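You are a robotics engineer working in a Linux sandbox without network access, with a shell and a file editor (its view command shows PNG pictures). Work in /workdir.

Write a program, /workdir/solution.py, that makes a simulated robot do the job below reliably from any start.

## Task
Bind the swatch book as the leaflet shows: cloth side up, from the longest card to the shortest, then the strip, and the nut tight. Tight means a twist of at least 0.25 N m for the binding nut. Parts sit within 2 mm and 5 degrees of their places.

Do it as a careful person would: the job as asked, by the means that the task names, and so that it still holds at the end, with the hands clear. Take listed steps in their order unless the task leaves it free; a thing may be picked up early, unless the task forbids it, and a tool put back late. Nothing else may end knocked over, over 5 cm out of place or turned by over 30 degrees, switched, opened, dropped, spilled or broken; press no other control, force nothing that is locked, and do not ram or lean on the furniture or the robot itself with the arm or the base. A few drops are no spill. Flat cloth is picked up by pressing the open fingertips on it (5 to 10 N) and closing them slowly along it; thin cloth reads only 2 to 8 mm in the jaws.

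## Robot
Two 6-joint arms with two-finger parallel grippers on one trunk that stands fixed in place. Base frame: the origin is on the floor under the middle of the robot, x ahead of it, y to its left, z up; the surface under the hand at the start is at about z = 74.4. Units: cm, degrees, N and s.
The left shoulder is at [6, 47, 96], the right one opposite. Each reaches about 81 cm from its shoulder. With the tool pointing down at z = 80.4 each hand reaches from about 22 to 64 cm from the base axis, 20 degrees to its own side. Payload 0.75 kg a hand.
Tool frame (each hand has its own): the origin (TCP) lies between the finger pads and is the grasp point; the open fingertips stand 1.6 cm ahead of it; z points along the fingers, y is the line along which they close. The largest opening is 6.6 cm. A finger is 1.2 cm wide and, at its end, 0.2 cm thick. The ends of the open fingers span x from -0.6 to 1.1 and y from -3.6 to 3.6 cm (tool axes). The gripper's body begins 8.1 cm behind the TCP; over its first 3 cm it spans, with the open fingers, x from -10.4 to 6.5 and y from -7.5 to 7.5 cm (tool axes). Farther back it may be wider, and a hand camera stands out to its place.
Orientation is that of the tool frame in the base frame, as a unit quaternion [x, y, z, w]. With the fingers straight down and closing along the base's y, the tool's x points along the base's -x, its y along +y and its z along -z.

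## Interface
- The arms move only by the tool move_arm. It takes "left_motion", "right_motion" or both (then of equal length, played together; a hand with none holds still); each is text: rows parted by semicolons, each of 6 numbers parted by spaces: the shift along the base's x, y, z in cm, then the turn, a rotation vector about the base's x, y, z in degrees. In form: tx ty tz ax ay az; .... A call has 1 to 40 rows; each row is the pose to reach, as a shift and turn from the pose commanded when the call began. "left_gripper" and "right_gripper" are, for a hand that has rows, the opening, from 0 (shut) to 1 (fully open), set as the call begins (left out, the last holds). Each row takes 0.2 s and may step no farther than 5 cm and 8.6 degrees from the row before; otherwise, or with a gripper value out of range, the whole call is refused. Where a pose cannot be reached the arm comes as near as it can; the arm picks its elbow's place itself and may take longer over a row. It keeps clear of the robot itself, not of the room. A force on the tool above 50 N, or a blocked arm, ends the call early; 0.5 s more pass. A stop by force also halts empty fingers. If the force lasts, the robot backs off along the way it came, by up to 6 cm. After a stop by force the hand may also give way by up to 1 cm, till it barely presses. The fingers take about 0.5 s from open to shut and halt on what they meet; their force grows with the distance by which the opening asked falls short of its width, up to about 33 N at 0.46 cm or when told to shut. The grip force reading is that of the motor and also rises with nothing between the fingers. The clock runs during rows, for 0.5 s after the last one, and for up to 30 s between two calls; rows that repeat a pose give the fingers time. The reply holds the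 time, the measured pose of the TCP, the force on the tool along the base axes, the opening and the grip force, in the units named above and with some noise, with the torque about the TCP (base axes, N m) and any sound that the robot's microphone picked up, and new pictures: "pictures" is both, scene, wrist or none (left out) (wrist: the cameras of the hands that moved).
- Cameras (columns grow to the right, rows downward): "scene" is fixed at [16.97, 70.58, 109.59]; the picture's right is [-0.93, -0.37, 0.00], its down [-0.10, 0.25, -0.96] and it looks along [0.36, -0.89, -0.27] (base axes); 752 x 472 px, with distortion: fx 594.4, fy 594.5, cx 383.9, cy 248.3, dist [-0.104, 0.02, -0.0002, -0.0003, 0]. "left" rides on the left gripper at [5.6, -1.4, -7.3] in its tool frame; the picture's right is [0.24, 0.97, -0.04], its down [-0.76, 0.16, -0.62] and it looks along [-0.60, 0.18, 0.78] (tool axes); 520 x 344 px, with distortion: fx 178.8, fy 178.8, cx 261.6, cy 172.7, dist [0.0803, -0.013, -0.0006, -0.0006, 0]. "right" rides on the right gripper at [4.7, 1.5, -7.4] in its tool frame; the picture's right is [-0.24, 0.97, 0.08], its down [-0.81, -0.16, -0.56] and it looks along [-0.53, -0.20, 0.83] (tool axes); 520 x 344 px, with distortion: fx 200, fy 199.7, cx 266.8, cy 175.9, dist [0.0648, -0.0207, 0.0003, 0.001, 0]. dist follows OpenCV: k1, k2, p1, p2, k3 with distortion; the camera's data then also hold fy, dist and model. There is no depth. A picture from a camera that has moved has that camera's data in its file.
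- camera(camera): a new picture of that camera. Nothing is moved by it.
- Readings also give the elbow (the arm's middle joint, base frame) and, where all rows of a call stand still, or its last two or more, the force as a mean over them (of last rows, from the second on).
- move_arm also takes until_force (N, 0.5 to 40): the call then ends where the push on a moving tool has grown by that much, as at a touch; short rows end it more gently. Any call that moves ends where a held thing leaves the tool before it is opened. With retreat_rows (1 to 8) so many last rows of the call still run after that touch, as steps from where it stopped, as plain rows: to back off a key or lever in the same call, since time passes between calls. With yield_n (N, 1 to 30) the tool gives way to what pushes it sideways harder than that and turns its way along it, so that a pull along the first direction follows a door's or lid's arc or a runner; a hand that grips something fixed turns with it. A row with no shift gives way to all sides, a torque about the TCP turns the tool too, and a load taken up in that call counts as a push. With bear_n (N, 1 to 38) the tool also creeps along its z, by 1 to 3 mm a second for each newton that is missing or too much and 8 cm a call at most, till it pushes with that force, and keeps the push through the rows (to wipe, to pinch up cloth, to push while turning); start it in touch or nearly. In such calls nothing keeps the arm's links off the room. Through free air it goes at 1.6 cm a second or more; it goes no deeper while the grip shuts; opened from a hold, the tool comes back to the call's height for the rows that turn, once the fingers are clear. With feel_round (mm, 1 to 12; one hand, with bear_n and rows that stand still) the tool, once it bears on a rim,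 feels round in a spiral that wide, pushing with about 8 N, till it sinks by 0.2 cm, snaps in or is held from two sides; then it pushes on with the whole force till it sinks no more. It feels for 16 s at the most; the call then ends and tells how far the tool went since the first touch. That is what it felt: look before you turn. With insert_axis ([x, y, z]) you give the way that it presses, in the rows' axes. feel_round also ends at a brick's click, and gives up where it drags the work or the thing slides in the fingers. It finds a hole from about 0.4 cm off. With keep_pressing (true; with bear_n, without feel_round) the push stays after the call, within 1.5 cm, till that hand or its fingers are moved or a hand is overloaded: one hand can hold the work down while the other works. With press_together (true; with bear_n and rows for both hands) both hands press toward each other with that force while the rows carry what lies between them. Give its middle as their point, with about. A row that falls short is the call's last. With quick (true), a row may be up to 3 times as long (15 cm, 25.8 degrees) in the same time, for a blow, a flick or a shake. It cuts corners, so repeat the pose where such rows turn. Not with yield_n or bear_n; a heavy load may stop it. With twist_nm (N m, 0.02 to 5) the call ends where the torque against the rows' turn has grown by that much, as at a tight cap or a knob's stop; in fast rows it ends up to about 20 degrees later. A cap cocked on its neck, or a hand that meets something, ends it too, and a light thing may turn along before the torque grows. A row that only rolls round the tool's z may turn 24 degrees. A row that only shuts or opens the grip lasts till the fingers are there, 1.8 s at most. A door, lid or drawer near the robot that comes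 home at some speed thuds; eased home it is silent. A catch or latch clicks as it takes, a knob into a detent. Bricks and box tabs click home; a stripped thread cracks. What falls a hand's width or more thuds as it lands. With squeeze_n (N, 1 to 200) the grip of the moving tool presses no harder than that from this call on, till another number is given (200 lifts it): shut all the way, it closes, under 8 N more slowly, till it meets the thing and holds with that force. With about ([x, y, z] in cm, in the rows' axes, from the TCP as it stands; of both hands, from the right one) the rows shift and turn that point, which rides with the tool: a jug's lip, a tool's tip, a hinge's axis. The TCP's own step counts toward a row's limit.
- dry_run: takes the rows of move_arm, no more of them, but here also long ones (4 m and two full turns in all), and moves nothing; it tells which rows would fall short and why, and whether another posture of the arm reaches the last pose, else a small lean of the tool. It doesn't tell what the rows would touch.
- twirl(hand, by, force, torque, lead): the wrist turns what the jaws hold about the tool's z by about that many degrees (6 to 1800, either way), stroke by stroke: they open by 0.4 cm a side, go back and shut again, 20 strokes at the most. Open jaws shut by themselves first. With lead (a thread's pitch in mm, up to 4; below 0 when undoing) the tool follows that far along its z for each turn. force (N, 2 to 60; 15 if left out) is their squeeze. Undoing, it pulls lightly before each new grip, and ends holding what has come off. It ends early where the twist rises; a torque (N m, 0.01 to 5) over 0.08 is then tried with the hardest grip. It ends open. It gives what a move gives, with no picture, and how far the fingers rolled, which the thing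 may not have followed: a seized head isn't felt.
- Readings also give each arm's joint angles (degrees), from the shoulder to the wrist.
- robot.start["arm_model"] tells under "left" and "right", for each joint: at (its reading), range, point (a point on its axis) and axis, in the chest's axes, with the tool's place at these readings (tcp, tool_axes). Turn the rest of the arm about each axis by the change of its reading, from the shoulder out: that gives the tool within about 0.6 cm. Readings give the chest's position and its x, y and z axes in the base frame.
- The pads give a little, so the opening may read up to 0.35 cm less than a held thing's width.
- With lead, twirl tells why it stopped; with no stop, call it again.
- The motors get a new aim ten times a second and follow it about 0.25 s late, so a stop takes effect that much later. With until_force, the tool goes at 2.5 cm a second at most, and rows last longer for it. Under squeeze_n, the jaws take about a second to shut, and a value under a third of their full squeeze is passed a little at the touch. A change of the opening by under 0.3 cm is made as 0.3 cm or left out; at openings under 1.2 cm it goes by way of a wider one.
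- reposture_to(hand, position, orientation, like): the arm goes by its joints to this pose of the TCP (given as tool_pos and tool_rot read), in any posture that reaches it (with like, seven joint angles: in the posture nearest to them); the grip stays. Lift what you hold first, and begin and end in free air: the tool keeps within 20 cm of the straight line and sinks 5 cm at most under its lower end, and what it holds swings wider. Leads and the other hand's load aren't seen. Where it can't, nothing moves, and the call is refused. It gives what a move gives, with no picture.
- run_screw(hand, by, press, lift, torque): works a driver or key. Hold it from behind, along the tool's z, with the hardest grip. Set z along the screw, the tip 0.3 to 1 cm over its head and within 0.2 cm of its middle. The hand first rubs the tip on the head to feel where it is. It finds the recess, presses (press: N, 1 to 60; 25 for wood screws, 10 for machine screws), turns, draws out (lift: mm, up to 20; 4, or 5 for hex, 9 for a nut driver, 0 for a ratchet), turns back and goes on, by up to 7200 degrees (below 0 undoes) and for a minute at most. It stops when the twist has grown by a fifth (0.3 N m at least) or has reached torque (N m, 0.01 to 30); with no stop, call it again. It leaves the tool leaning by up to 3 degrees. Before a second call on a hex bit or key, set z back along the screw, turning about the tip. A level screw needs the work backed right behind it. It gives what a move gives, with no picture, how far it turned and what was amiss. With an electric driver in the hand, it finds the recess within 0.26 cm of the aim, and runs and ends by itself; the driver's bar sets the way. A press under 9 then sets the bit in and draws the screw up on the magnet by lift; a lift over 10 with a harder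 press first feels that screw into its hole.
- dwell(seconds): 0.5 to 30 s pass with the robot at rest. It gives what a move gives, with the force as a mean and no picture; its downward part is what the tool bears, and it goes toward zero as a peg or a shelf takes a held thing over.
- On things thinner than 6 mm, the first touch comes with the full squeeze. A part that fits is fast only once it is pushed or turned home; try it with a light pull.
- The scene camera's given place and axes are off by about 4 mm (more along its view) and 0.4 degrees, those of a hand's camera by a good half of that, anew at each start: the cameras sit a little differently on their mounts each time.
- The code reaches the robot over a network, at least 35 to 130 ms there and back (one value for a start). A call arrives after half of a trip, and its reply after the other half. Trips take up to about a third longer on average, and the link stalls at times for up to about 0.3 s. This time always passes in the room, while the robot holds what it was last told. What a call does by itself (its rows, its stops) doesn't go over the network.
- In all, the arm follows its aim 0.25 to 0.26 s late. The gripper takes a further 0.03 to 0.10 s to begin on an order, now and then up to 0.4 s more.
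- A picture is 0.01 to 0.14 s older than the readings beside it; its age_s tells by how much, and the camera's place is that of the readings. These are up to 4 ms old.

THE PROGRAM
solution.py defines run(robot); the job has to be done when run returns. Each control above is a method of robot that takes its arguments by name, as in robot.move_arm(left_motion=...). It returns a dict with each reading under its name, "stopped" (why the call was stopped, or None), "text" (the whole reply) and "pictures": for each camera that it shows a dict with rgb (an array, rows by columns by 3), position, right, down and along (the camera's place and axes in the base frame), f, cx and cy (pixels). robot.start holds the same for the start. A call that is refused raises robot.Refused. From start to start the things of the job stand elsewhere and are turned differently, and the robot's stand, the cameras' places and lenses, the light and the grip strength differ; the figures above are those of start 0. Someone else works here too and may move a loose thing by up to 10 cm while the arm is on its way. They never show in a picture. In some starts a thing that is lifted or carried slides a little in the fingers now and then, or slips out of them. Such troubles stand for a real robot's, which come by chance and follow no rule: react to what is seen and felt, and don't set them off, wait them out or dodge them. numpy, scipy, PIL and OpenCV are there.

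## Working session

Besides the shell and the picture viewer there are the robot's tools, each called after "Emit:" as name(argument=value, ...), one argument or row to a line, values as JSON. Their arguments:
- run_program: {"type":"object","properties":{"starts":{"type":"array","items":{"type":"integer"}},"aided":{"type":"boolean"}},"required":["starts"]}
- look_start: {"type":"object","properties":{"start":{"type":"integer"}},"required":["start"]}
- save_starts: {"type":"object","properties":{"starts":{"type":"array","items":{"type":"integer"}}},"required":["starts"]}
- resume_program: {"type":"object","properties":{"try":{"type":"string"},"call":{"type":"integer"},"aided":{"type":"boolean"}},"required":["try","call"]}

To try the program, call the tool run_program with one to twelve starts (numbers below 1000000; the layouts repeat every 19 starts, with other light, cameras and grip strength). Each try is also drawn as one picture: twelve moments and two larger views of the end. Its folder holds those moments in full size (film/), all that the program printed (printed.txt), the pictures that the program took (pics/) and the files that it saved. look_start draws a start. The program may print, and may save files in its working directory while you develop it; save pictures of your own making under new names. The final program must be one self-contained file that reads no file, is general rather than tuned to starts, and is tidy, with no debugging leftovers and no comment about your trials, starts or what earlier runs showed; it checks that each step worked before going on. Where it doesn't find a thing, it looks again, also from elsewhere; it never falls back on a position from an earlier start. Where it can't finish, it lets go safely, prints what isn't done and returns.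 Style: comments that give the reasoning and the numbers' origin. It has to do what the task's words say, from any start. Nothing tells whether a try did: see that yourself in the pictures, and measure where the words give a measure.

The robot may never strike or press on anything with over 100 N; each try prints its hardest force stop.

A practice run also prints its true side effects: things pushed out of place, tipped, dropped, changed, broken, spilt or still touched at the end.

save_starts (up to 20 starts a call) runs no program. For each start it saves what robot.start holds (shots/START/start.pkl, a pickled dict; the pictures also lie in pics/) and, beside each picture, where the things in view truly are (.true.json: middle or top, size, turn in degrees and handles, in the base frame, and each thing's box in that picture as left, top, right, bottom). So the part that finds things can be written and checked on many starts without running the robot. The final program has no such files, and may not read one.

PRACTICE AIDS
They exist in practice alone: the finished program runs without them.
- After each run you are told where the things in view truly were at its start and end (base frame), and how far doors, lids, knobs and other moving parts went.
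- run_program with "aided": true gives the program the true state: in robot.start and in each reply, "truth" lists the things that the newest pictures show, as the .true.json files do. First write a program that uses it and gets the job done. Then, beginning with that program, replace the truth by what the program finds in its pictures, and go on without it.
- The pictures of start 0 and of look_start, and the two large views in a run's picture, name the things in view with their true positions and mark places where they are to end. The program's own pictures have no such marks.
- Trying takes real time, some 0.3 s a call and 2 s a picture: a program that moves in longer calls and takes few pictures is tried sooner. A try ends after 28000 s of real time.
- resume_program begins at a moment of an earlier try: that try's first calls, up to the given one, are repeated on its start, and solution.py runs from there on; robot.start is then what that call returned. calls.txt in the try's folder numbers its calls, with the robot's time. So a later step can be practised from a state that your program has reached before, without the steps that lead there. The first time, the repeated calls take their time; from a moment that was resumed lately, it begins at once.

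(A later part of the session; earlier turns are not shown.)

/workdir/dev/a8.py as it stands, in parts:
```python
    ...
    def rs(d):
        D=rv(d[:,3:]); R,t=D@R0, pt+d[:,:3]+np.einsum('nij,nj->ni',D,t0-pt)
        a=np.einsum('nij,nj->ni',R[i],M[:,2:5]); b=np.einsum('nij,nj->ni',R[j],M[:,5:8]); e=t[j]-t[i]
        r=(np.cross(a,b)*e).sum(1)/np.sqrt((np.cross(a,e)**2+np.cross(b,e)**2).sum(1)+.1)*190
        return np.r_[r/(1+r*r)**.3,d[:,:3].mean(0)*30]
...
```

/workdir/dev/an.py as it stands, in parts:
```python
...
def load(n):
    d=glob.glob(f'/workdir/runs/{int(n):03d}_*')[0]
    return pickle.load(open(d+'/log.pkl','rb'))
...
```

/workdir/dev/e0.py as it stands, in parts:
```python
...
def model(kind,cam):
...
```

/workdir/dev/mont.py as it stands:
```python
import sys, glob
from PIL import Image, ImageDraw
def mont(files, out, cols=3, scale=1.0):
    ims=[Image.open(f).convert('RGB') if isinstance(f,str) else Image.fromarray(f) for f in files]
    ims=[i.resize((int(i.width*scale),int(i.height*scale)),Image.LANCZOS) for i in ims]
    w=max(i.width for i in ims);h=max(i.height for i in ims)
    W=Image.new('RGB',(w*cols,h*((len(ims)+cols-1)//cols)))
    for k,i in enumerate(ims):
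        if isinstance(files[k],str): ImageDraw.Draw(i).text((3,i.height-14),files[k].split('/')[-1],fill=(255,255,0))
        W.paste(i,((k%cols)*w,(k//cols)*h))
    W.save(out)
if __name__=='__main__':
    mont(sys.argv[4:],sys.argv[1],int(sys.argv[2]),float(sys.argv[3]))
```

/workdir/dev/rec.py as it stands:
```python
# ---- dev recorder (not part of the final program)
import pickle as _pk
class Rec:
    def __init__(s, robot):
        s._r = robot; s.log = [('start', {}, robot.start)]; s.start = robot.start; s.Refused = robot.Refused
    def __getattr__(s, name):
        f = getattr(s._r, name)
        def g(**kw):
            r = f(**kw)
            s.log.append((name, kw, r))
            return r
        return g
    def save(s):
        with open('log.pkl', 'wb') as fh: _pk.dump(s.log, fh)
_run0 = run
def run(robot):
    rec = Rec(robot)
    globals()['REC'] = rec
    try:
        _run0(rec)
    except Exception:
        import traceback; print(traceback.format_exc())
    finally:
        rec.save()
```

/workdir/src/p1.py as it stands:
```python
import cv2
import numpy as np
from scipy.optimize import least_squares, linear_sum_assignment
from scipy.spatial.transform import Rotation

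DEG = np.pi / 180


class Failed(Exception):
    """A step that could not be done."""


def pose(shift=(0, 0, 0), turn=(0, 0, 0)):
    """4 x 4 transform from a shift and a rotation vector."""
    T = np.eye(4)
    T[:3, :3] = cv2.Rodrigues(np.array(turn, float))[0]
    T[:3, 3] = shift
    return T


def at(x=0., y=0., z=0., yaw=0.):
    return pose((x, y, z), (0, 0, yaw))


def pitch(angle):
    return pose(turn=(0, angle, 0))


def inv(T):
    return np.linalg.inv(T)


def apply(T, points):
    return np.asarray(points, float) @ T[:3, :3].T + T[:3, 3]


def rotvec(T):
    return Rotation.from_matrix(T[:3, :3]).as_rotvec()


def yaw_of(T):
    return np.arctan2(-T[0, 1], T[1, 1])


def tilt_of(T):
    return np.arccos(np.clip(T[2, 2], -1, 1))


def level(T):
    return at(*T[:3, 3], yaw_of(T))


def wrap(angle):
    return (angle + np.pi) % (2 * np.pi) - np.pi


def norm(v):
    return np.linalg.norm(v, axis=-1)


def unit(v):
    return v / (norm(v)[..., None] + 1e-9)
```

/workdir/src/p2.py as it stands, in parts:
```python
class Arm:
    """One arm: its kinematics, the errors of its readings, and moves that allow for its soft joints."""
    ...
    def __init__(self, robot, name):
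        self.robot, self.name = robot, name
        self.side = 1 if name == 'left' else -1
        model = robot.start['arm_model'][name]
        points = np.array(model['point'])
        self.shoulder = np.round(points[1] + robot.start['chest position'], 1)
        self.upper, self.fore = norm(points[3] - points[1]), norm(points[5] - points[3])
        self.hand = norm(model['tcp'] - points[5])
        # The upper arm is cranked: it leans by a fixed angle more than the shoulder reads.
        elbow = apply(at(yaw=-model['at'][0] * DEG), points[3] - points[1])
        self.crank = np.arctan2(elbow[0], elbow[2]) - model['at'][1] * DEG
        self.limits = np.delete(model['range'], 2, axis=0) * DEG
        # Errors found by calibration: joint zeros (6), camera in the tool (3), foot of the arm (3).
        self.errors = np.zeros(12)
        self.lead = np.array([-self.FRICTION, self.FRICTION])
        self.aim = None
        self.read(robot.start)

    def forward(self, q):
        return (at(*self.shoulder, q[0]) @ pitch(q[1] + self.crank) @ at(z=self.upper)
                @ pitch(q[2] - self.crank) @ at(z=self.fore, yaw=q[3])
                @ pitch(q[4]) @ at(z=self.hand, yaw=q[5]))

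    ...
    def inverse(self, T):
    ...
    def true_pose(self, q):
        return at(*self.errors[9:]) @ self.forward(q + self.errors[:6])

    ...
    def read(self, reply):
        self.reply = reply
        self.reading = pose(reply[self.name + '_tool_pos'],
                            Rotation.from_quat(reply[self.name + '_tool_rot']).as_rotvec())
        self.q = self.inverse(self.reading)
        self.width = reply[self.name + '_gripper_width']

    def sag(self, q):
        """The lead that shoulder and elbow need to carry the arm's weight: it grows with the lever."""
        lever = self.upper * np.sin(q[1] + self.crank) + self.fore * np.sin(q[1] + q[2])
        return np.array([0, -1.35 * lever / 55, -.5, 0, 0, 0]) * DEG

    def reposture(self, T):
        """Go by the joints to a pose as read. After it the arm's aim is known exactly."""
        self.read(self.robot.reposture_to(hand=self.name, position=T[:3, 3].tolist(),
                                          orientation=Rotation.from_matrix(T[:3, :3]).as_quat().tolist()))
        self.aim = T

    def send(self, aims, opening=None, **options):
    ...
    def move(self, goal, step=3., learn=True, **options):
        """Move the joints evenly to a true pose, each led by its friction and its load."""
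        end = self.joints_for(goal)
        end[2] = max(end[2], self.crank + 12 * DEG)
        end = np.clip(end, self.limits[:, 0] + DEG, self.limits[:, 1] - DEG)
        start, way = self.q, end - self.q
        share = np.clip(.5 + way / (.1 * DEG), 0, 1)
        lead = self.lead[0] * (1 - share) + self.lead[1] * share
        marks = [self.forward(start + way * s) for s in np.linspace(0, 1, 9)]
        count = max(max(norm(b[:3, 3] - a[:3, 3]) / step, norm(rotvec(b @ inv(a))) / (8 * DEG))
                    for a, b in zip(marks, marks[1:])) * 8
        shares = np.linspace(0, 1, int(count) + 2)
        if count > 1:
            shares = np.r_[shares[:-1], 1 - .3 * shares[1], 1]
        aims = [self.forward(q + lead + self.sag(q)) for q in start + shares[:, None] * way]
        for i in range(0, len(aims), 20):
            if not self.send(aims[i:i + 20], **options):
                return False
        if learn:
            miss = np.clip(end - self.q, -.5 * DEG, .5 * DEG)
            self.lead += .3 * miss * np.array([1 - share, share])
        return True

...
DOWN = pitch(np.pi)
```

```bash
cd /workdir; python3 - <<'E'
s=open('src/p2.py').read()
s=s.replace("""        elbow = apply(at(yaw=-model['at'][0] * DEG), points[3] - points[1])
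        self.crank = np.arctan2(elbow[0], elbow[2]) - model['at'][1] * DEG
""","""        elbow, outward = points[3] - points[1], unit((points[5] - points[1])[:2])
        self.crank = np.arctan2(elbow[:2] @ outward, elbow[2]) - model['at'][1] * DEG
""")
open('src/p2.py','w').write(s)
E
cat > dev/e6.py <<'E'
np.set_printoptions(precision=2, suppress=True, linewidth=200)
def run(robot):
    rng=np.random.default_rng(1)
    A=[Arm(robot,n) for n in ('right','left')]
    for a in A: a.reposture(at(24,32*a.side,98)@DOWN)
    a=A[0]; G=at(38,0,86)@DOWN; a.move(G); q0=a.inverse(a.aim); d=np.array([1,2.5,2,1,1,1])*DEG
    def go(q,n,hold=0):
        qa=a.inverse(a.aim); a.send([a.forward(qa+(q-qa)*s) for s in list(np.linspace(0,1,n+1)[1:])+[1]*hold]); return (q-a.q)/DEG
    for n,hold in ((1,0),(10,0),(3,5)):
        E=[]
        for i in range(8): go(q0-d,2); E.append(go(q0,n,hold))
        print('same',n,hold,np.mean(E,0),np.std(E,0))
        E=[]
        for i in range(12): q=q0+rng.normal(0,.5,6)*DEG; go(q-d,2); E.append(go(q,n,hold))
        print('vary',n,hold,np.mean(E,0),np.std(E,0))
    for kw in (dict(until_force=30),dict(yield_n=30),dict(quick=True)):
        E=[]
        for i in range(12):
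            q=q0+rng.normal(0,.5,6)*DEG; go(q-d,2); a.send([a.forward(q-d*s) for s in (.6,.3,0)],**kw); E.append((q-a.q)/DEG)
        print(kw,np.mean(E,0),np.std(E,0))
    a.reposture(G); q0=a.inverse(G); go(q0-d,2);go(q0,4)
    print(np.array([go(q0+np.array([0,0,0,0,i*.03*DEG,0]),1)[[2,4]] for i in range(50)]).T)
E
cat src/p1.py src/p2.py dev/e6.py dev/rec.py > solution.py
```

```text
(no output)
```

Emit:
run_program(
  starts=[3],
  aided=true,
)

```text
start 3: the program ran to its end; ended at 305 s after 248 calls; force stops 0; side effects: none; picture: runs/008_start3/film.png
truly, at the start (base frame, cm): swatch book back middle [51.6, 4.0, 75.2], turned -92.0 degrees; green satin swatch middle [57.8, 23.4, 74.8], turned -114.0 degrees; cream cotton swatch middle [40.3, -10.6, 74.8], turned 79.0 degrees; red satin swatch middle [58.0, 14.0, 74.8], turned -112.0 degrees; grey wool swatch middle [43.3, 17.5, 74.8], turned 88.0 degrees; purple lining swatch middle [56.4, -11.9, 74.8], turned -90.0 degrees; black crepe swatch middle [43.5, 26.6, 74.8], turned 84.0 degrees; binding strip middle [50.2, -20.7, 75.0], turned 81.0 degrees; binding nut middle [36.6, -18.5, 75.4], turned 123.0 degrees; card rest middle [46.5, -15.5, 73.8], turned -96.0 degrees; card rest middle [51.9, 20.2, 73.8], turned -104.0 degrees; jar lid middle [57.0, 36.4, 74.2], turned -57.0 degrees; chalk jar middle [54.5, 44.1, 75.4], turned -90.0 degrees; nozzle slider middle [46.5, 49.6, 74.3], turned -134.0 degrees; orange tray middle [37.8, -38.9, 74.3], turned -95.0 degrees; puffer bulb middle [65.8, 45.8, 75.8], turned -50.0 degrees
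truly, at the end (base frame, cm): swatch book back middle [51.6, 4.0, 75.2], turned -92.0 degrees; green satin swatch middle [57.8, 23.4, 74.8], turned -114.0 degrees; cream cotton swatch middle [40.3, -10.6, 74.8], turned 79.0 degrees; red satin swatch middle [58.0, 14.0, 74.8], turned -112.0 degrees; grey wool swatch middle [43.3, 17.5, 74.8], turned 88.0 degrees; purple lining swatch middle [56.4, -11.9, 74.8], turned -90.0 degrees; black crepe swatch middle [43.5, 26.6, 74.8], turned 84.0 degrees; binding strip middle [50.2, -20.7, 75.0], turned 81.0 degrees; binding nut middle [36.6, -18.5, 75.4], turned 123.0 degrees; card rest middle [46.5, -15.5, 73.8], turned -96.0 degrees; card rest middle [51.9, 20.2, 73.8], turned -104.0 degrees; nozzle slider middle [46.5, 49.6, 74.3], turned -134.0 degrees; orange tray middle [37.8, -38.9, 74.3], turned -95.0 degrees; chalk jar middle [54.5, 44.1, 75.4], turned -90.0 degrees; jar lid middle [57.0, 36.4, 74.2], turned -57.0 degrees
same 1 0 [ 0.36 -0.49 -0.46  0.2   0.32  0.37] [0.17 0.34 0.64 0.09 0.37 0.15]
vary 1 0 [ 0.43 -0.44 -0.41  0.19  0.3   0.4 ] [0.17 0.31 0.63 0.1  0.37 0.16]
same 10 0 [ 0.31 -0.34 -0.78  0.11  0.3   0.14] [0.07 0.15 0.43 0.14 0.25 0.1 ]
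vary 10 0 [ 0.39 -0.4  -0.78  0.06  0.35  0.26] [0.06 0.28 0.56 0.09 0.38 0.14]
same 3 5 [ 0.34 -0.56 -0.41  0.06  0.05  0.21] [0.11 0.39 0.73 0.09 0.33 0.18]
vary 3 5 [ 0.38 -0.37 -0.64  0.08  0.14  0.31] [0.09 0.24 0.49 0.14 0.29 0.12]
{'until_force': 30} [ 0.29 -0.22 -1.13  0.15  0.55  0.15] [0.09 0.32 0.54 0.08 0.29 0.17]
{'yield_n': 30} [ 0.04  0.06 -2.18  0.1   1.48 -0.03] [0.09 0.53 1.08 0.14 0.63 0.16]
{'quick': True} [-0.18  0.56 -2.98  0.15  1.77 -0.21] [0.11 0.3  0.52 0.1  0.29 0.15]
[[-0.97 -0.97 -0.97 -0.87 -0.79 -0.79 -0.96 -0.96 -0.9  -0.9  -0.57 -0.59 -0.66 -0.85 -1.18 -1.18 -1.18 -1.57 -1.18 -1.18 -1.18 -0.83 -0.83 -0.83 -0.83 -0.96 -0.96 -0.92 -1.02 -1.07 -1.07 -1.07
  -1.39 -1.39 -1.39 -1.13 -1.1  -1.16 -1.16 -1.69 -1.6  -1.59 -1.6  -1.6  -1.6  -1.91 -1.82 -1.85 -1.85 -1.85]
 [ 0.43  0.46  0.49  0.39  0.33  0.36  0.55  0.58  0.48  0.51  0.24  0.19  0.25  0.39  0.66  0.69  0.72  0.61  0.14  0.17  0.2   0.01  0.04  0.07  0.1   0.38  0.41  0.43  0.51  0.57  0.6   0.63
   0.83  0.87  0.9   0.25  0.33  0.48  0.51  0.84  0.75  0.81  0.86  0.89  0.92  1.    0.73  0.77  0.8   0.83]]
```

```bash
cd /workdir; cat > dev/e6.py <<'E'
np.set_printoptions(precision=2, suppress=True, linewidth=200)
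def run(robot):
    rng=np.random.default_rng(1)
    A=[Arm(robot,n) for n in ('right','left')]
    for a in A: a.reposture(at(24,32*a.side,98)@DOWN)
    a=A[0]; G=at(38,-8,86)@DOWN
    def go(q,n,hold=0):
        qa=a.inverse(a.aim); a.send([a.forward(qa+(q-qa)*s) for s in list(np.linspace(0,1,n+1)[1:])+[1]*hold]); return (q-a.q)/DEG
    for n,hold,wait,k in ((1,0,0,1),(1,0,5,1),(1,4,0,1),(3,0,0,1),(1,0,0,.3)):
        a.move(G); q0=a.inverse(a.aim); d=np.array([-.5,-.7,.7,.3,.4,.5])*DEG*k; E=[]
        go(q0+d*4/k,3)
        for i in range(60):
            E.append(go(q0+d*(i+1+4/k),n,hold))
            if wait: robot.dwell(seconds=wait)
        E=np.array(E); t=np.arange(60); E=E-np.vander(t,3)@np.polyfit(t,E,2)
        print(n,hold,wait,k,'sd',E.std(0),'d1',np.diff(E,axis=0).std(0),'d3',(E[3:]-E[:-3]).std(0))
        if n==1 and not hold and not wait: print(E[:,0])
E
cat src/p1.py src/p2.py dev/e6.py dev/rec.py > solution.py
```

```text
(no output)
```

Emit:
run_program(
  starts=[9],
  aided=true,
)

```text
start 9: the program ran to its end; ended at 663 s after 372 calls; force stops 0; side effects: none; picture: runs/009_start9/film.png
truly, at the start (base frame, cm): swatch book back middle [34.8, 7.9, 76.8], turned -80.0 degrees; green satin swatch middle [30.2, -11.6, 76.6], turned 77.0 degrees; cream cotton swatch middle [42.4, 19.5, 76.6], turned -95.0 degrees; red satin swatch middle [29.4, -2.8, 76.6], turned -110.0 degrees; grey wool swatch middle [44.3, -5.5, 76.6], turned -104.0 degrees; purple lining swatch middle [26.8, 18.8, 76.6], turned 98.0 degrees; black crepe swatch middle [44.8, -14.3, 76.6], turned 88.0 degrees; binding strip middle [29.7, 28.4, 76.8], turned -97.0 degrees; binding nut middle [24.3, -21.3, 75.5], turned 96.0 degrees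; card rest middle [35.9, -8.3, 75.7], turned 78.0 degrees; card rest middle [35.6, 23.6, 75.7], turned 93.0 degrees; orange tray middle [29.9, -35.3, 76.1], turned -122.0 degrees; leaflet middle [66.7, 15.0, 89.0], turned -75.0 degrees; puffer bulb middle [37.9, 46.3, 77.9], turned -78.0 degrees; jar lid middle [30.8, 45.5, 76.1], turned -50.0 degrees
truly, at the end (base frame, cm): swatch book back middle [34.8, 7.9, 76.8], turned -80.0 degrees; green satin swatch middle [30.2, -11.6, 76.6], turned 77.0 degrees; cream cotton swatch middle [42.4, 19.5, 76.6], turned -95.0 degrees; red satin swatch middle [29.4, -2.8, 76.6], turned -110.0 degrees; grey wool swatch middle [44.3, -5.5, 76.6], turned -104.0 degrees; purple lining swatch middle [26.8, 18.8, 76.6], turned 98.0 degrees; black crepe swatch middle [44.8, -14.3, 76.6], turned 88.0 degrees; binding strip middle [29.7, 28.4, 76.8], turned -97.0 degrees; binding nut middle [24.3, -21.3, 75.5], turned 96.0 degrees; card rest middle [35.9, -8.3, 75.7], turned 78.0 degrees; orange tray middle [29.9, -35.3, 76.1], turned -122.0 degrees; card rest middle [35.6, 23.6, 75.7], turned 93.0 degrees; jar lid middle [30.8, 45.5, 76.1], turned -50.0 degrees; puffer bulb middle [37.9, 46.3, 77.9], turned -78.0 degrees; nozzle slider middle [27.4, 54.5, 76.3], turned -139.0 degrees; chalk jar middle [38.9, 53.4, 77.4], turned -140.0 degrees
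1 0 0 1 sd [0.08 0.11 0.14 0.1  0.14 0.15] d1 [0.11 0.15 0.17 0.13 0.18 0.18] d3 [0.11 0.17 0.22 0.13 0.2  0.2 ]
[-0.   -0.04  0.04 -0.02 -0.15  0.03  0.03  0.08  0.03  0.06 -0.01  0.08 -0.06 -0.04  0.05 -0.14 -0.09 -0.1  -0.05 -0.06  0.04  0.01  0.11  0.03  0.15  0.1   0.18  0.1  -0.08  0.03  0.05 -0.03  0.03
 -0.12  0.15 -0.01 -0.03 -0.05 -0.06 -0.05  0.12 -0.18  0.07 -0.09 -0.16 -0.01  0.04 -0.    0.01 -0.03 -0.11 -0.02 -0.07 -0.09  0.1  -0.04  0.09  0.08  0.18 -0.05]
1 0 5 1 sd [0.1  0.15 0.17 0.1  0.18 0.19] d1 [0.12 0.17 0.19 0.14 0.22 0.24] d3 [0.16 0.22 0.24 0.15 0.26 0.29]
1 4 0 1 sd [0.1  0.12 0.14 0.1  0.16 0.15] d1 [0.11 0.17 0.19 0.14 0.19 0.19] d3 [0.12 0.19 0.2  0.14 0.21 0.2 ]
3 0 0 1 sd [0.09 0.11 0.15 0.1  0.17 0.16] d1 [0.1  0.15 0.22 0.14 0.22 0.22] d3 [0.12 0.17 0.22 0.14 0.26 0.23]
1 0 0 0.3 sd [0.07 0.12 0.17 0.1  0.19 0.1 ] d1 [0.1  0.13 0.16 0.12 0.22 0.12] d3 [0.11 0.16 0.22 0.15 0.27 0.15]
[-0.02  0.04 -0.1   0.01  0.1   0.03 -0.09 -0.13 -0.17  0.01  0.15  0.02  0.07  0.03  0.18  0.09  0.02 -0.03 -0.03  0.05  0.    0.01 -0.05  0.03 -0.03 -0.03 -0.   -0.09 -0.    0.   -0.03 -0.11  0.03
 -0.14  0.08  0.03  0.06 -0.02  0.04 -0.06 -0.08 -0.01 -0.09  0.03  0.02 -0.02  0.23  0.07 -0.09 -0.    0.11 -0.06  0.07 -0.04 -0.04 -0.02 -0.07 -0.06  0.08  0.02]
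```

```bash
cd /workdir
python3 - <<'E'
s=open('src/p2.py').read()
s=s.replace("""        self.lead = np.array([-self.FRICTION, self.FRICTION])
""","""        self.friction, self.drift = self.FRICTION.copy(), np.zeros(6)
""")
s=s.replace("""-.5, 0, 0, 0]) * DEG
""","""-.5, 0, 0, 0]) * DEG + self.drift
""")
s=s.replace("""        share = np.clip(.5 + way / (.1 * DEG), 0, 1)
        lead = self.lead[0] * (1 - share) + self.lead[1] * share
""","""        sense = np.clip(way / (.08 * DEG), -1, 1)
        lead = sense * self.friction
""")
s=s.replace("""            self.lead += .3 * miss * np.array([1 - share, share])
""","""            self.drift += .15 * miss
            self.friction = np.clip(self.friction + .05 * miss * sense, .6 * self.FRICTION, 1.5 * self.FRICTION)
""")
open('src/p2.py','w').write(s)
E
cat > src/p3.py <<'E'


# Corners of one finger with its knuckle, from its inner face outward (tool axes).
FINGER = np.array([[.6, 0, 1.6], [.6, .3, 1.6], [-.6, 0, 1.6], [-.6, .3, 1.6], [1.1, 2.2, -2.2], [1.3, 3.6, -3],
                   [1.3, 4.2, -4.3], [1.3, 3.5, -5.5], [-1.3, 4.2, -4.3], [-1.3, 3.5, -5.5], [1.3, 0, -6],
                   [-1.6, 0, -6], [-1.6, 0, -7.5], [1, 0, -7.5], [0, 3, -7.5]])


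class View:
    """A hand camera's picture, placed by the arm's calibration as it stands."""

    def __init__(self, arm, picture):
        self.arm, self.q, self.rgb = arm, arm.q, picture['rgb']
        self.focal = np.array([picture['f'], picture['fy']])
        self.centre = np.array([picture['cx'], picture['cy']])
        self.dist = np.array(picture['dist'], float)
        axes = np.array([picture['right'], picture['down'], picture['along']]).T
        self.mount = inv(arm.reading) @ pose(picture['position'], rotvec(axes))
        self.smooth = cv2.GaussianBlur(self.rgb.astype(np.float32), (0, 0), .7)
        self.free = np.pad(np.ones(np.subtract(self.rgb.shape[:2], 6), np.uint8), 3)
        self.place()
        for side in (-1, 1):
            self.hide(apply(self.tool, (FINGER + [0, arm.width / 2, 0]) * [1, side, 1]), 5)

    def placed(self):
        tool = self.arm.true_pose(self.q)
        return tool, tool @ at(*self.arm.errors[6:9]) @ self.mount

    def place(self):
        self.tool, self.camera = self.placed()
        self.eye = self.camera[:3, 3]

    def hide(self, corners, margin):
        """Rule out what lies behind a convex body."""
        points = np.concatenate([s * corners[:, None] + (1 - s) * corners for s in (0, .2, .35, .5)]).reshape(-1, 3)
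        ahead = (points - self.eye) @ self.camera[:3, 2] > .3
        if ahead.any():
            hull = cv2.convexHull(self.project(points[ahead]).round().astype(np.int32))
            cv2.fillConvexPoly(self.free, hull, 0)
            cv2.polylines(self.free, [hull], True, 0, 2 * margin)

    def project(self, points):
        local = (points - self.eye) @ self.camera[:3, :3]
        x = local[..., :2] / np.maximum(local[..., 2:], .05)
        r2 = np.minimum((x * x).sum(-1, keepdims=True), 3.)
        k = self.dist
        skew = 2 * k[2:4] * x[..., :1] * x[..., 1:] + k[3:1:-1] * (r2 + 2 * x * x)
        return (x * (1 + k[0] * r2 + k[1] * r2 ** 2) + np.clip(skew, -.05, .05)) * self.focal + self.centre

    def sees(self, points):
        pixel = np.clip(self.project(points), 0, np.subtract(self.free.shape[::-1], 1)).round().astype(int)
        return (self.free[pixel[..., 1], pixel[..., 0]] > 0) & (unit(points - self.eye) @ self.camera[:3, 2] > .53)

    def rays(self, pixels):
        """Directions of pixels in the camera's own axes."""
        K = np.array([[self.focal[0], 0, self.centre[0]], [0, self.focal[1], self.centre[1]], [0, 0, 1]])
        x = cv2.undistortPointsIter(np.array(pixels, float).reshape(-1, 1, 2), K, self.dist, None, None, (3, 30, 1e-6))
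        return unit(np.c_[x[:, 0], np.ones(len(x))])

    def colours(self, points):
        pixels = self.project(points).astype(np.float32)
        found = cv2.remap(self.smooth, pixels.reshape(len(pixels), -1, 2), None, cv2.INTER_LINEAR,
                          borderMode=cv2.BORDER_REPLICATE)
        return found.reshape(points.shape)

    def from_above(self, z, slant=2.2):
        """The picture drawn onto the level z: colours, where they are valid, and their places."""
        span = (self.eye[2] - z) * np.sqrt(slant ** 2 - 1)
        low = np.maximum(np.floor(self.eye[:2] - span), MAP_LOW)
        high = np.minimum(np.ceil(self.eye[:2] + span), MAP_HIGH)
        points = grid(low, high, z, MAP_RES)
        valid = self.sees(points) & (norm(points[..., :2] - self.eye[:2]) < span)
        return self.colours(points), valid, points


MAP_LOW, MAP_HIGH, MAP_RES = np.array([8, -65]), np.array([88, 65]), 8


def grid(low, high, z, res):
    x, y = np.meshgrid(np.arange(low[0], high[0], 1 / res), np.arange(low[1], high[1], 1 / res), indexing='ij')
    return np.dstack([x, y, np.full_like(x, z)])


def match_views(views, z):
    """Features seen twice, as rows (view, view, ray, ray). Drawn from above, all views look alike."""
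    sift, features, rows = cv2.SIFT_create(contrastThreshold=.015), [], []
    for index, view in enumerate(views):
        image, valid, points = view.from_above(z, 2.6)
        keys, marks = sift.detectAndCompute(cv2.cvtColor(image, cv2.COLOR_RGB2GRAY).astype(np.uint8),
                                            cv2.erode(valid.astype(np.uint8), np.ones((7, 7))))
        if len(keys) > 1:
            places = points[0, 0] + np.array([(k.pt[1], k.pt[0], 0) for k in keys]) / MAP_RES
            features.append((index, places, view.rays(view.project(places)), marks,
                             np.array([k.angle * DEG for k in keys]), np.array([k.size for k in keys])))
    for n, (i, places, rays, marks, angles, sizes) in enumerate(features):
        for j, places2, rays2, marks2, angles2, _ in features[:n]:
            gap = np.sqrt(np.abs((marks ** 2).sum(1)[:, None] + (marks2 ** 2).sum(1) - 2 * marks @ marks2.T))
            gap[(norm(places[:, None] - places2) > 8) | (np.abs(wrap(angles[:, None] - angles2)) > 30 * DEG)] = 999
            best, ranked = gap.argmin(1), np.sort(gap, 1)
            clear = (ranked[:, 0] < 220) & (ranked[:, 0] < .75 * ranked[:, 1]) & (sizes < 16)
            rows += [(i, j, *rays[k], *rays2[best[k]]) for k in np.nonzero(clear)[0]]
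    return np.array(rows)


def calibrate(arms, views, matches):
    """Find the arms' errors that make the rays of matched features meet. Returns the points where they do."""
    i, j = matches[:, :2].T.astype(int)
    readings = np.array([v.arm.forward(v.q)[:3, 3] for v in views])
    spread = np.tile(ERROR_SPREAD, len(arms))

    def rays(errors):
        for arm, values in zip(arms, errors.reshape(len(arms), -1)):
            arm.errors = values.copy()
        for view in views:
            view.place()
        T = np.array([v.camera for v in views])
        return (np.einsum('nij,nj->ni', T[i, :3, :3], matches[:, 2:5]), T[i, :3, 3],
                np.einsum('nij,nj->ni', T[j, :3, :3], matches[:, 5:8]), T[j, :3, 3] - T[i, :3, 3])

    def misses(x, soft):
        a, _, b, base = rays(x * spread)
        pixels = 190 * (np.cross(a, b) * base).sum(1) / np.sqrt(norm(np.cross(a, base)) ** 2
                                                                 + norm(np.cross(b, base)) ** 2 + .1)
        # On the whole the tool is where it is read, within some millimetres.
        off = np.array([v.tool[:3, 3] for v in views]) - readings
        return np.r_[np.sign(pixels) * np.sqrt(np.log1p((pixels / soft) ** 2)), x, off.ravel() / 1.]

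    x = np.zeros(len(spread))
    for soft in (8, 2, .7):
        x = least_squares(misses, x, args=(soft,), max_nfev=12).x
    a, eye, b, base = rays(x * spread)
    across = np.cross(a, b)
    meet = (norm(across) > .15) & (np.abs((unit(across) * base).sum(1)) < .25)
    depth = (np.cross(base, b) * across).sum(1) / (norm(across) ** 2 + 1e-9)
    return (eye + a * depth[:, None])[meet]


ERROR_SPREAD = np.r_[np.array([1, 1, 1, 3, 2, 3]) * DEG, .25, .2, .35, .3, .3, .3]
E
cat > dev/off.py <<'E'
import pickle,glob,sys,time
sys.path.insert(0,'/workdir/dev')
from mont import mont
for _f in sorted(glob.glob('/workdir/src/p*.py')): exec(compile(open(_f).read(),_f,'exec'))
np.set_printoptions(precision=2, suppress=True, linewidth=200)
class Fake:
    def __init__(s,st): s.start=st
def loadrun(d):
    L=pickle.load(open(glob.glob(f'/workdir/runs/{d}*/log.pkl')[0],'rb')); r=Fake(L[0][2]); A=[Arm(r,n) for n in ('right','left')]; V=[]
    for k,(n,kw,rep) in enumerate(L):
        for a in A:
            if a.name+'_tool_pos' in rep: a.read(rep)
            if a.name in rep.get('pictures',{}): v=View(a,rep['pictures'][a.name]); v.truth=rep.get('truth'); v.call=k; v.width=a.width; V.append(v)
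    return L,A,V
E
cat > dev/t1.py <<'E'
from off import *
ims=[]
for st in (19,22,26,32):
    L,A,V=loadrun(f'006_start{st}'); T={t['name']:t for t in L[0][2]['truth']}
    for sel in (range(7),[0,1,2,3,4,5,6,8,10,12],range(23)):
        W=[[v for v in V if v.arm is a][k] for a in A for k in sel]
        for a in A: a.errors*=0
        for v in W: v.place()
        t=time.time(); M=match_views(W,76); t1=time.time(); P=calibrate(A,W,M)
        print(st,len(W),len(M),len(P),'%.1f %.1f'%(t1-t,time.time()-t1),*[np.r_[a.errors[:6]/DEG,a.errors[6:]] for a in A],np.percentile(P[:,2],[50]),T['green satin swatch']['foot_top_z'][1])
    for a in A:
        for k in (3,8):
            v=[v for v in V if v.arm is a][k]; v.place(); S=4
            for sg in ((1,-1) if k==8 else (1,)):
                P=np.array([[.6,0,1.6],[-.6,0,1.6],[.6,.25,1.6]]); P=(P+[0,v.width/2,0])*[1,sg,1]; uv=v.project(apply(v.tool,P)); c=uv.mean(0).astype(int)-31
                im=cv2.resize(v.rgb[c[1]:c[1]+62,c[0]:c[0]+62],None,fx=S,fy=S,interpolation=cv2.INTER_CUBIC)
                for p in (uv-c+.5)*S: cv2.circle(im,tuple(int(x) for x in p),2,(0,255,0),-1)
                ims.append(im)
mont(ims,'/workdir/v/a.png',6)
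E
cd dev; python3 t1.py
```

```text
19 14 560 308 3.3 0.7 [ 1.1   0.38  0.22 -2.75 -1.63 -1.36  0.33  0.05  0.17 -0.23  0.03  0.09] [-0.65  0.42 -0.17  2.5   0.51 -0.47  0.08  0.02 -0.15 -0.   -0.24  0.14] [75.97] 76.4
19 20 903 545 4.1 1.0 [ 1.18  0.35 -0.28 -2.92 -1.13 -1.32  0.33 -0.08 -0.05 -0.26 -0.05 -0.03] [-0.64  0.2  -0.07  2.48  0.39 -0.47  0.13 -0.07 -0.35  0.03 -0.23  0.16] [76.38] 76.4
19 46 5053 3084 9.1 2.3 [ 1.14  0.66 -0.42 -2.95 -1.15 -1.37  0.33 -0.1  -0.04 -0.35 -0.12  0.18] [-0.65  0.3  -0.01  2.41  0.39 -0.46  0.1  -0.06 -0.5   0.05 -0.31  0.19] [76.39] 76.4
22 14 824 425 3.1 0.9 [-0.13  0.24 -0.1   0.8  -0.53 -2.42 -0.01 -0.07  0.   -0.06  0.08  0.04] [-0.94  0.37 -0.04  3.51 -1.94  1.85 -0.05  0.03 -0.03 -0.28 -0.15  0.1 ] [74.67] 74.9
22 20 1749 952 4.0 1.3 [-0.22  0.2  -0.12  0.88 -0.47 -2.52 -0.02 -0.04  0.06 -0.08  0.15  0.07] [-0.87  0.57 -0.04  3.51 -2.01  1.84 -0.07  0.09 -0.16 -0.34 -0.2   0.17] [74.71] 74.9
22 46 8820 5043 9.0 2.8 [-0.29  0.66 -0.31  0.93 -0.28 -2.55 -0.06  0.    0.   -0.1   0.17  0.48] [-0.9   0.19  0.17  3.55 -2.13  1.79 -0.07  0.04 -0.16 -0.43 -0.15 -0.06] [74.79] 74.9
26 14 1192 854 3.1 0.7 [-0.28  0.08 -0.54  1.75 -1.65 -3.98  0.06 -0.25  0.07 -0.23  0.01 -0.1 ] [-1.21  0.27 -0.46  4.81 -0.85 -0.53 -0.31  0.03 -0.08 -0.24 -0.38 -0.02] [75.74] 75.4
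26 20 2114 1481 4.1 1.2 [-0.22  0.11 -0.36  1.68 -1.85 -3.92  0.06 -0.21  0.38 -0.28 -0.07  0.06] [-1.28  0.11 -0.22  4.8  -1.01 -0.6  -0.27 -0.03  0.05 -0.23 -0.38 -0.11] [75.48] 75.4
26 46 9385 6311 9.6 3.0 [-0.23  0.05 -0.58  1.72 -1.61 -3.95  0.05 -0.21  0.39 -0.38 -0.16 -0.02] [-1.25  0.01 -0.13  4.82 -1.04 -0.61 -0.26 -0.03 -0.03 -0.3  -0.4  -0.21] [75.5] 75.4
32 14 492 293 3.1 1.0 [-0.5   0.15 -0.1   1.66  0.76  2.92  0.09  0.14 -0.28  0.09 -0.05  0.16] [-0.05  0.48 -0.22  0.41  1.08 -0.45 -0.3   0.42  0.22  0.07 -0.04 -0.05] [76.35] 76.5
32 20 893 523 4.1 1.0 [-0.56  0.48 -0.35  1.64  1.1   3.04  0.16  0.21 -0.38  0.11 -0.02  0.28] [-0.04  0.6  -0.21  0.33  1.05 -0.38 -0.3   0.32  0.18  0.08 -0.06 -0.03] [76.51] 76.5
32 46 5856 3378 8.9 2.6 [-0.48  0.49 -0.44  1.69  1.32  3.    0.15  0.22 -0.55  0.2  -0.13  0.17] [-0.15  0.06 -0.1   0.31  1.23 -0.55 -0.21  0.23  0.63  0.19  0.03 -0.06] [76.46] 76.5
```

View /workdir/v/a.png

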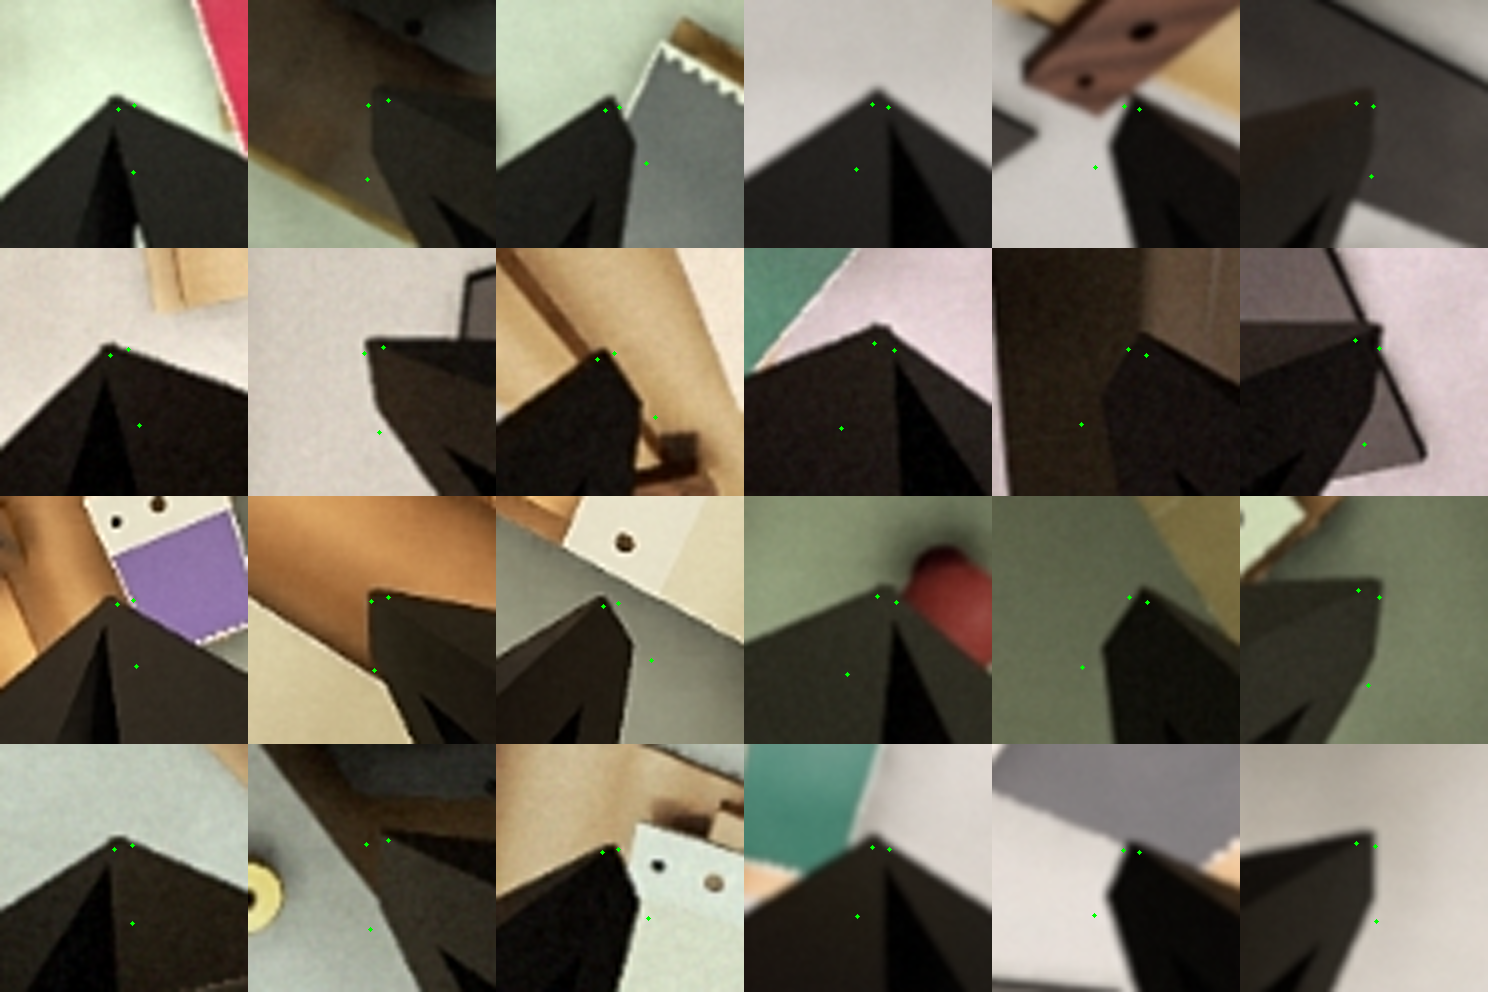

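```bash
cd /workdir; cat > src/p4.py <<'E'


# An edge point is a row: place (3), direction (3), outward normal (3) and the mix of colour
# channels that gets brighter along the normal (3); all zero stands for any change of colour.
WHITER, BRIGHTER, ANY = np.array([0, .5, .5]), np.ones(3) / 3, np.zeros(3)


def line(a, b, normal, mix, step=.25):
    a, b = np.array(a, float), np.array(b, float)
    count = max(3, int(norm(b - a) / step))
    return np.c_[np.linspace(a, b, count + 2)[1:-1], np.tile(np.r_[unit(b - a), normal, mix], (count, 1))]


def circle(centre, radius, mix, count=12):
    angles = np.arange(count) * 2 * np.pi / count
    out = np.c_[np.cos(angles), np.sin(angles), 0 * angles]
    return np.c_[centre + radius * out, np.cross([0, 0, 1], out), out, np.tile(mix, (count, 1))]


def rectangle(back, front, half, mix):
    return np.r_[line([front, -half, 0], [front, half, 0], [1, 0, 0], mix),
                 line([back, -half, 0], [back, half, 0], [-1, 0, 0], mix),
                 line([back, half, 0], [front, half, 0], [0, 1, 0], mix),
                 line([back, -half, 0], [front, -half, 0], [0, -1, 0], mix)]


def facing(edges, eye):
    return ((eye - edges[:, :3]) * edges[:, 6:9]).sum(1) > 0


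def silhouette(edges, eye, depth):
    """Where a side face is in view, the outline runs along its lower edge."""
    edges[facing(edges, eye), 2] -= depth
    return edges


def find_edges(view, T, edges, radius):
    """Search across each edge. Gives places, pixels per cm of their shift, misses in pixels and weights."""
    places = apply(T, edges[:, :3])
    seen = view.sees(places)
    edges, places = edges[seen], places[seen]
    if not seen.any():
        return places, places, places[:, 0], places[:, 0]
    pixels = view.project(places)
    slope = np.stack([(view.project(places + .01 * e) - pixels) / .01 for e in np.eye(3)], 1)
    along = unit(np.einsum('ni,nij->nj', edges[:, 3:6] @ T[:3, :3].T, slope))
    across = along[:, ::-1] * [1, -1]
    across *= np.sign(np.einsum('ni,nij,nj->n', edges[:, 6:9] @ T[:3, :3].T, slope, across))[:, None]
    steps = np.arange(-radius - 1, radius + 1.01, .5)
    probes = pixels[:, None] + steps[:, None] * across[:, None]
    profile = sum(cv2.remap(view.smooth, (probes + s * along[:, None]).astype(np.float32), None, cv2.INTER_CUBIC,
                            borderMode=cv2.BORDER_REPLICATE) for s in (-.7, .7)) / 2
    change, mix = profile[:, 2:] - profile[:, :-2], edges[:, None, 9:]
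    rise = np.where(mix.any(2), (change * mix).sum(2), norm(change) / np.sqrt(3))
    peak = (rise[:, 1:-1] >= rise[:, 2:]) & (rise[:, 1:-1] > rise[:, :-2])
    merit = np.sqrt(np.maximum(peak * rise[:, 1:-1], 0)) * np.exp(-.5 * (steps[2:-2] / radius) ** 2)
    k, n = merit.argmax(1), np.arange(len(places))
    before, top, after = rise[n, k], rise[n, k + 1], rise[n, k + 2]
    miss = steps[k + 2] + np.clip(.25 * (before - after) / np.minimum(before - 2 * top + after, -1e-6), -.5, .5)
    weight = np.clip((top * peak[n, k] - 1.5) / 6, 0, 1)
    return places, np.einsum('nij,nj->ni', slope, across), miss, weight


def fit(T, model, views, spread, radii=(6, 4, 3, 2, 2), anchor=None):
    """Move a body's pose till its edges lie on the pictures' edges.

    `spread` tells how far it may plausibly shift (3), turn (3) and grow (1), in the axes of `anchor`.
    Returns the pose, the growth, and the share and number of the visible edge points that were found.
    """
    anchor = level(T) if anchor is None else anchor
    start, x, prior = inv(anchor) @ T, np.zeros(7), 1 / np.square(spread)
    for radius in radii:
        rows, misses, weights = [], [], []
        for view in views:
            edges = model(apply(inv(T), view.eye))
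            edges[:, :3] *= 1 + x[6]
            places, slope, miss, weight = find_edges(view, T, edges, radius)
            local = slope @ anchor[:3, :3]
            rows.append(np.c_[local, np.cross(apply(inv(anchor), places) - x[:3], local),
                              ((places - T[:3, 3]) * slope).sum(1)])
            misses.append(miss)
            weights.append(weight)
        A, miss, weight = np.concatenate(rows), np.concatenate(misses), np.concatenate(weights)
        step = np.zeros(7)
        for soft in (radius, radius / 2, radius / 4):
            w = weight / (1 + ((miss - A @ step) / soft) ** 2) / radius
            step = np.linalg.solve(A.T @ (A * w[:, None]) + np.diag(prior), A.T @ (miss * w) - prior * x)
        x += step
        T = anchor @ pose(x[:3], x[3:6]) @ start
    found = (weight * (np.abs(miss - A @ step) < 1.)).sum()
    return T, x[6], found / max(len(miss), 1), found


class Part:
    """A part of the book. Its frame lies on its top face at the middle hole, with x toward the head."""

    def __init__(self, name, kind, scale, T, length=0.):
        self.name, self.kind, self.scale, self.T, self.length = name, kind, scale, T, length

    def edges(self, eye):
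        eye = eye / self.scale
        if self.kind == 'back':
            edges = [silhouette(rectangle(BACK_HEAD - BACK_LENGTH, BACK_HEAD, BACK_HALF, BRIGHTER), eye, THICK['back'])]
        elif self.kind == 'nut':
            edges = [silhouette(circle([0, 0, 0], NUT_RADIUS, ANY, 36), eye, THICK['nut']), circle([0, 0, 0], .3, ANY)]
        elif self.kind == 'strip':
            edges = [silhouette(rectangle(-HEAD, HEAD, HALF, ANY), eye, THICK['strip'])]
            edges += [circle([0, y, 0], r, BRIGHTER) for y, r in HOLES]
        else:
            tail, half = HEAD - self.length, HALF - RIM
            edges = [rectangle(tail, HEAD, HALF, -WHITER), line([CLOTH, -half, 0], [CLOTH, half, 0], [1, 0, 0], WHITER)]
            edges += [line([tail + .5, s * half, 0], [CLOTH, s * half, 0], [0, s, 0], WHITER) for s in (1, -1)]
            edges += [circle([0, y, 0], r, WHITER) for y, r in HOLES]
        edges = np.concatenate(edges)
        edges[:, :3] *= self.scale
        return edges

    @property
    def thick(self):
        return THICK[self.kind] * self.scale

    @property
    def half(self):
        return {'back': BACK_HALF, 'nut': NUT_RADIUS}.get(self.kind, HALF) * self.scale

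    @property
    def head(self):
        return {'back': BACK_HEAD, 'nut': NUT_RADIUS}.get(self.kind, HEAD) * self.scale

    @property
    def tail(self):
        return self.head - self.length * self.scale

    def corners(self, T=None):
        box = [[x, y, z] for x in (self.head, self.tail) for y in (self.half, -self.half) for z in (0, -self.thick)]
        return apply(self.T if T is None else T, box)


HEAD, HALF, RIM, CLOTH = 1.3, 2.8, .15, -1.35
HOLES = ((0, .33), (1.9, .23), (-1.9, .23))
BACK_HEAD, BACK_LENGTH, BACK_HALF = 1.9, 18.4, 3.4
NUT_RADIUS = 1.25
POST_HEIGHT, PIN_HEIGHT = 3.8, 2.6
THICK = {'back': .4, 'card': .3, 'strip': .8, 'nut': 1.4}
CARD_LENGTHS = (16.5, 14.5, 12.5, 10.5, 8.5, 6.5)
E
cat > dev/t2.py <<'E'
from off import *
import copy
C=[];cal={}
for st in (19,22,26,32):
    L,A,V=loadrun(f'006_start{st}')
    W=[[v for v in V if v.arm is a][k] for a in A for k in range(23)]
    calibrate(A,W,match_views(W,76)); cal[st]=[a.errors for a in A]
    for a in A:
        U=[v for v in W if v.arm is a and v.width>6]; v=copy.copy(U[0]); v.place(); v.free=v.free*0+1
        v.smooth=np.mean([u.smooth for u in U],0); C.append(v)
pickle.dump(cal,open('/tmp/cal.pkl','wb'))
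def model(p):
    ya,xa,xb,xc,yd,ye=p; E=[]
    for s in (1,-1):
        m=np.array([1,s,1])
        E+=[line([xa,ya,1.6]*m,[xb,ya,1.6]*m,[0,-1,0]*m,BRIGHTER,.12),line([xb,ya,1.6]*m,[xc,ye,0]*m,[0,-1,0]*m,BRIGHTER),line([xa,ya+.1,1.6]*m,[-1.1,yd,0]*m,[-1,0,0],BRIGHTER)]
    return np.concatenate(E)
p=np.array([3.33,-.8,.3,.9,4.2,3.33])
def mdl(p):
    ya,xa,xb,xc,yd,ye=p; E=[]
    for s in (1,-1):
        m=np.array([1,s,1])
        for a,b,n in (([xa,ya,1.6],[xb,ya,1.6],[0,-1,0]),([xb,ya,1.6],[xc,ye,0],[0,-1,0]),([xa,ya+.1,1.6],[-1.1,yd,0],[-1,0,0])):
            E.append(line(a*m,b*m,n*m,BRIGHTER,norm(np.subtract(a,b))/6.5))
    return np.concatenate(E)
def res(p,r): return np.concatenate([find_edges(v,v.tool,mdl(p),r)[2] for v in C])
for r in (8,6,5):
    p=least_squares(res,p,args=(r,),diff_step=.01,loss='soft_l1').x; print(p,np.std(res(p,r)))
ims=[]
for v in C:
    T,g,sh,n=fit(v.tool,lambda e:mdl(p),[v],[1,1,1,1e-4,1e-4,1e-4,1e-4],anchor=v.tool); print(apply(inv(v.tool),T[:3,3]),sh,np.std(find_edges(v,T,mdl(p),3)[2]))
    uv=v.project(apply(T,mdl(p)[:,:3])); c=uv.mean(0).astype(int)-[95,45]; S=4
    im=cv2.resize(v.smooth.astype(np.uint8)[c[1]:c[1]+90,c[0]:c[0]+190],None,fx=S,fy=S,interpolation=cv2.INTER_CUBIC)
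    for q in (uv-c+.5)*S: cv2.circle(im,tuple(int(x) for x in q),2,(0,255,0),-1)
    ims.append(im)
mont(ims[:4],'/workdir/v/a.png',2)
E
cd dev; python3 t2.py
```

```text
[ 3.35 -0.49  0.31  0.99  3.62  3.59] 2.3021212899514705
[ 3.35 -0.45  0.31  0.99  3.61  3.61] 1.8652608057377702
[ 3.36 -0.45  0.31  0.99  3.61  3.62] 1.7356544915567185
[ 0.05 -0.03  0.02] 0.6666666666666666 0.8937400696746374
[0.05 0.06 0.12] 0.6666666666666666 1.3010132865706248
[ 0.01 -0.05  0.12] 0.6793372277860289 1.1250901517219527
[0.08 0.08 0.21] 0.6666666666666666 1.018353563863969
[-0.04 -0.15  0.13] 0.6714326923276172 1.3771708470139126
[0.04 0.1  0.1 ] 0.6666666666666666 0.9188745510649928
[ 0.02  0.03 -0.05] 0.6666666666666666 1.1871834940062147
[0.05 0.01 0.06] 0.6666666666666666 1.0881775385497454
```

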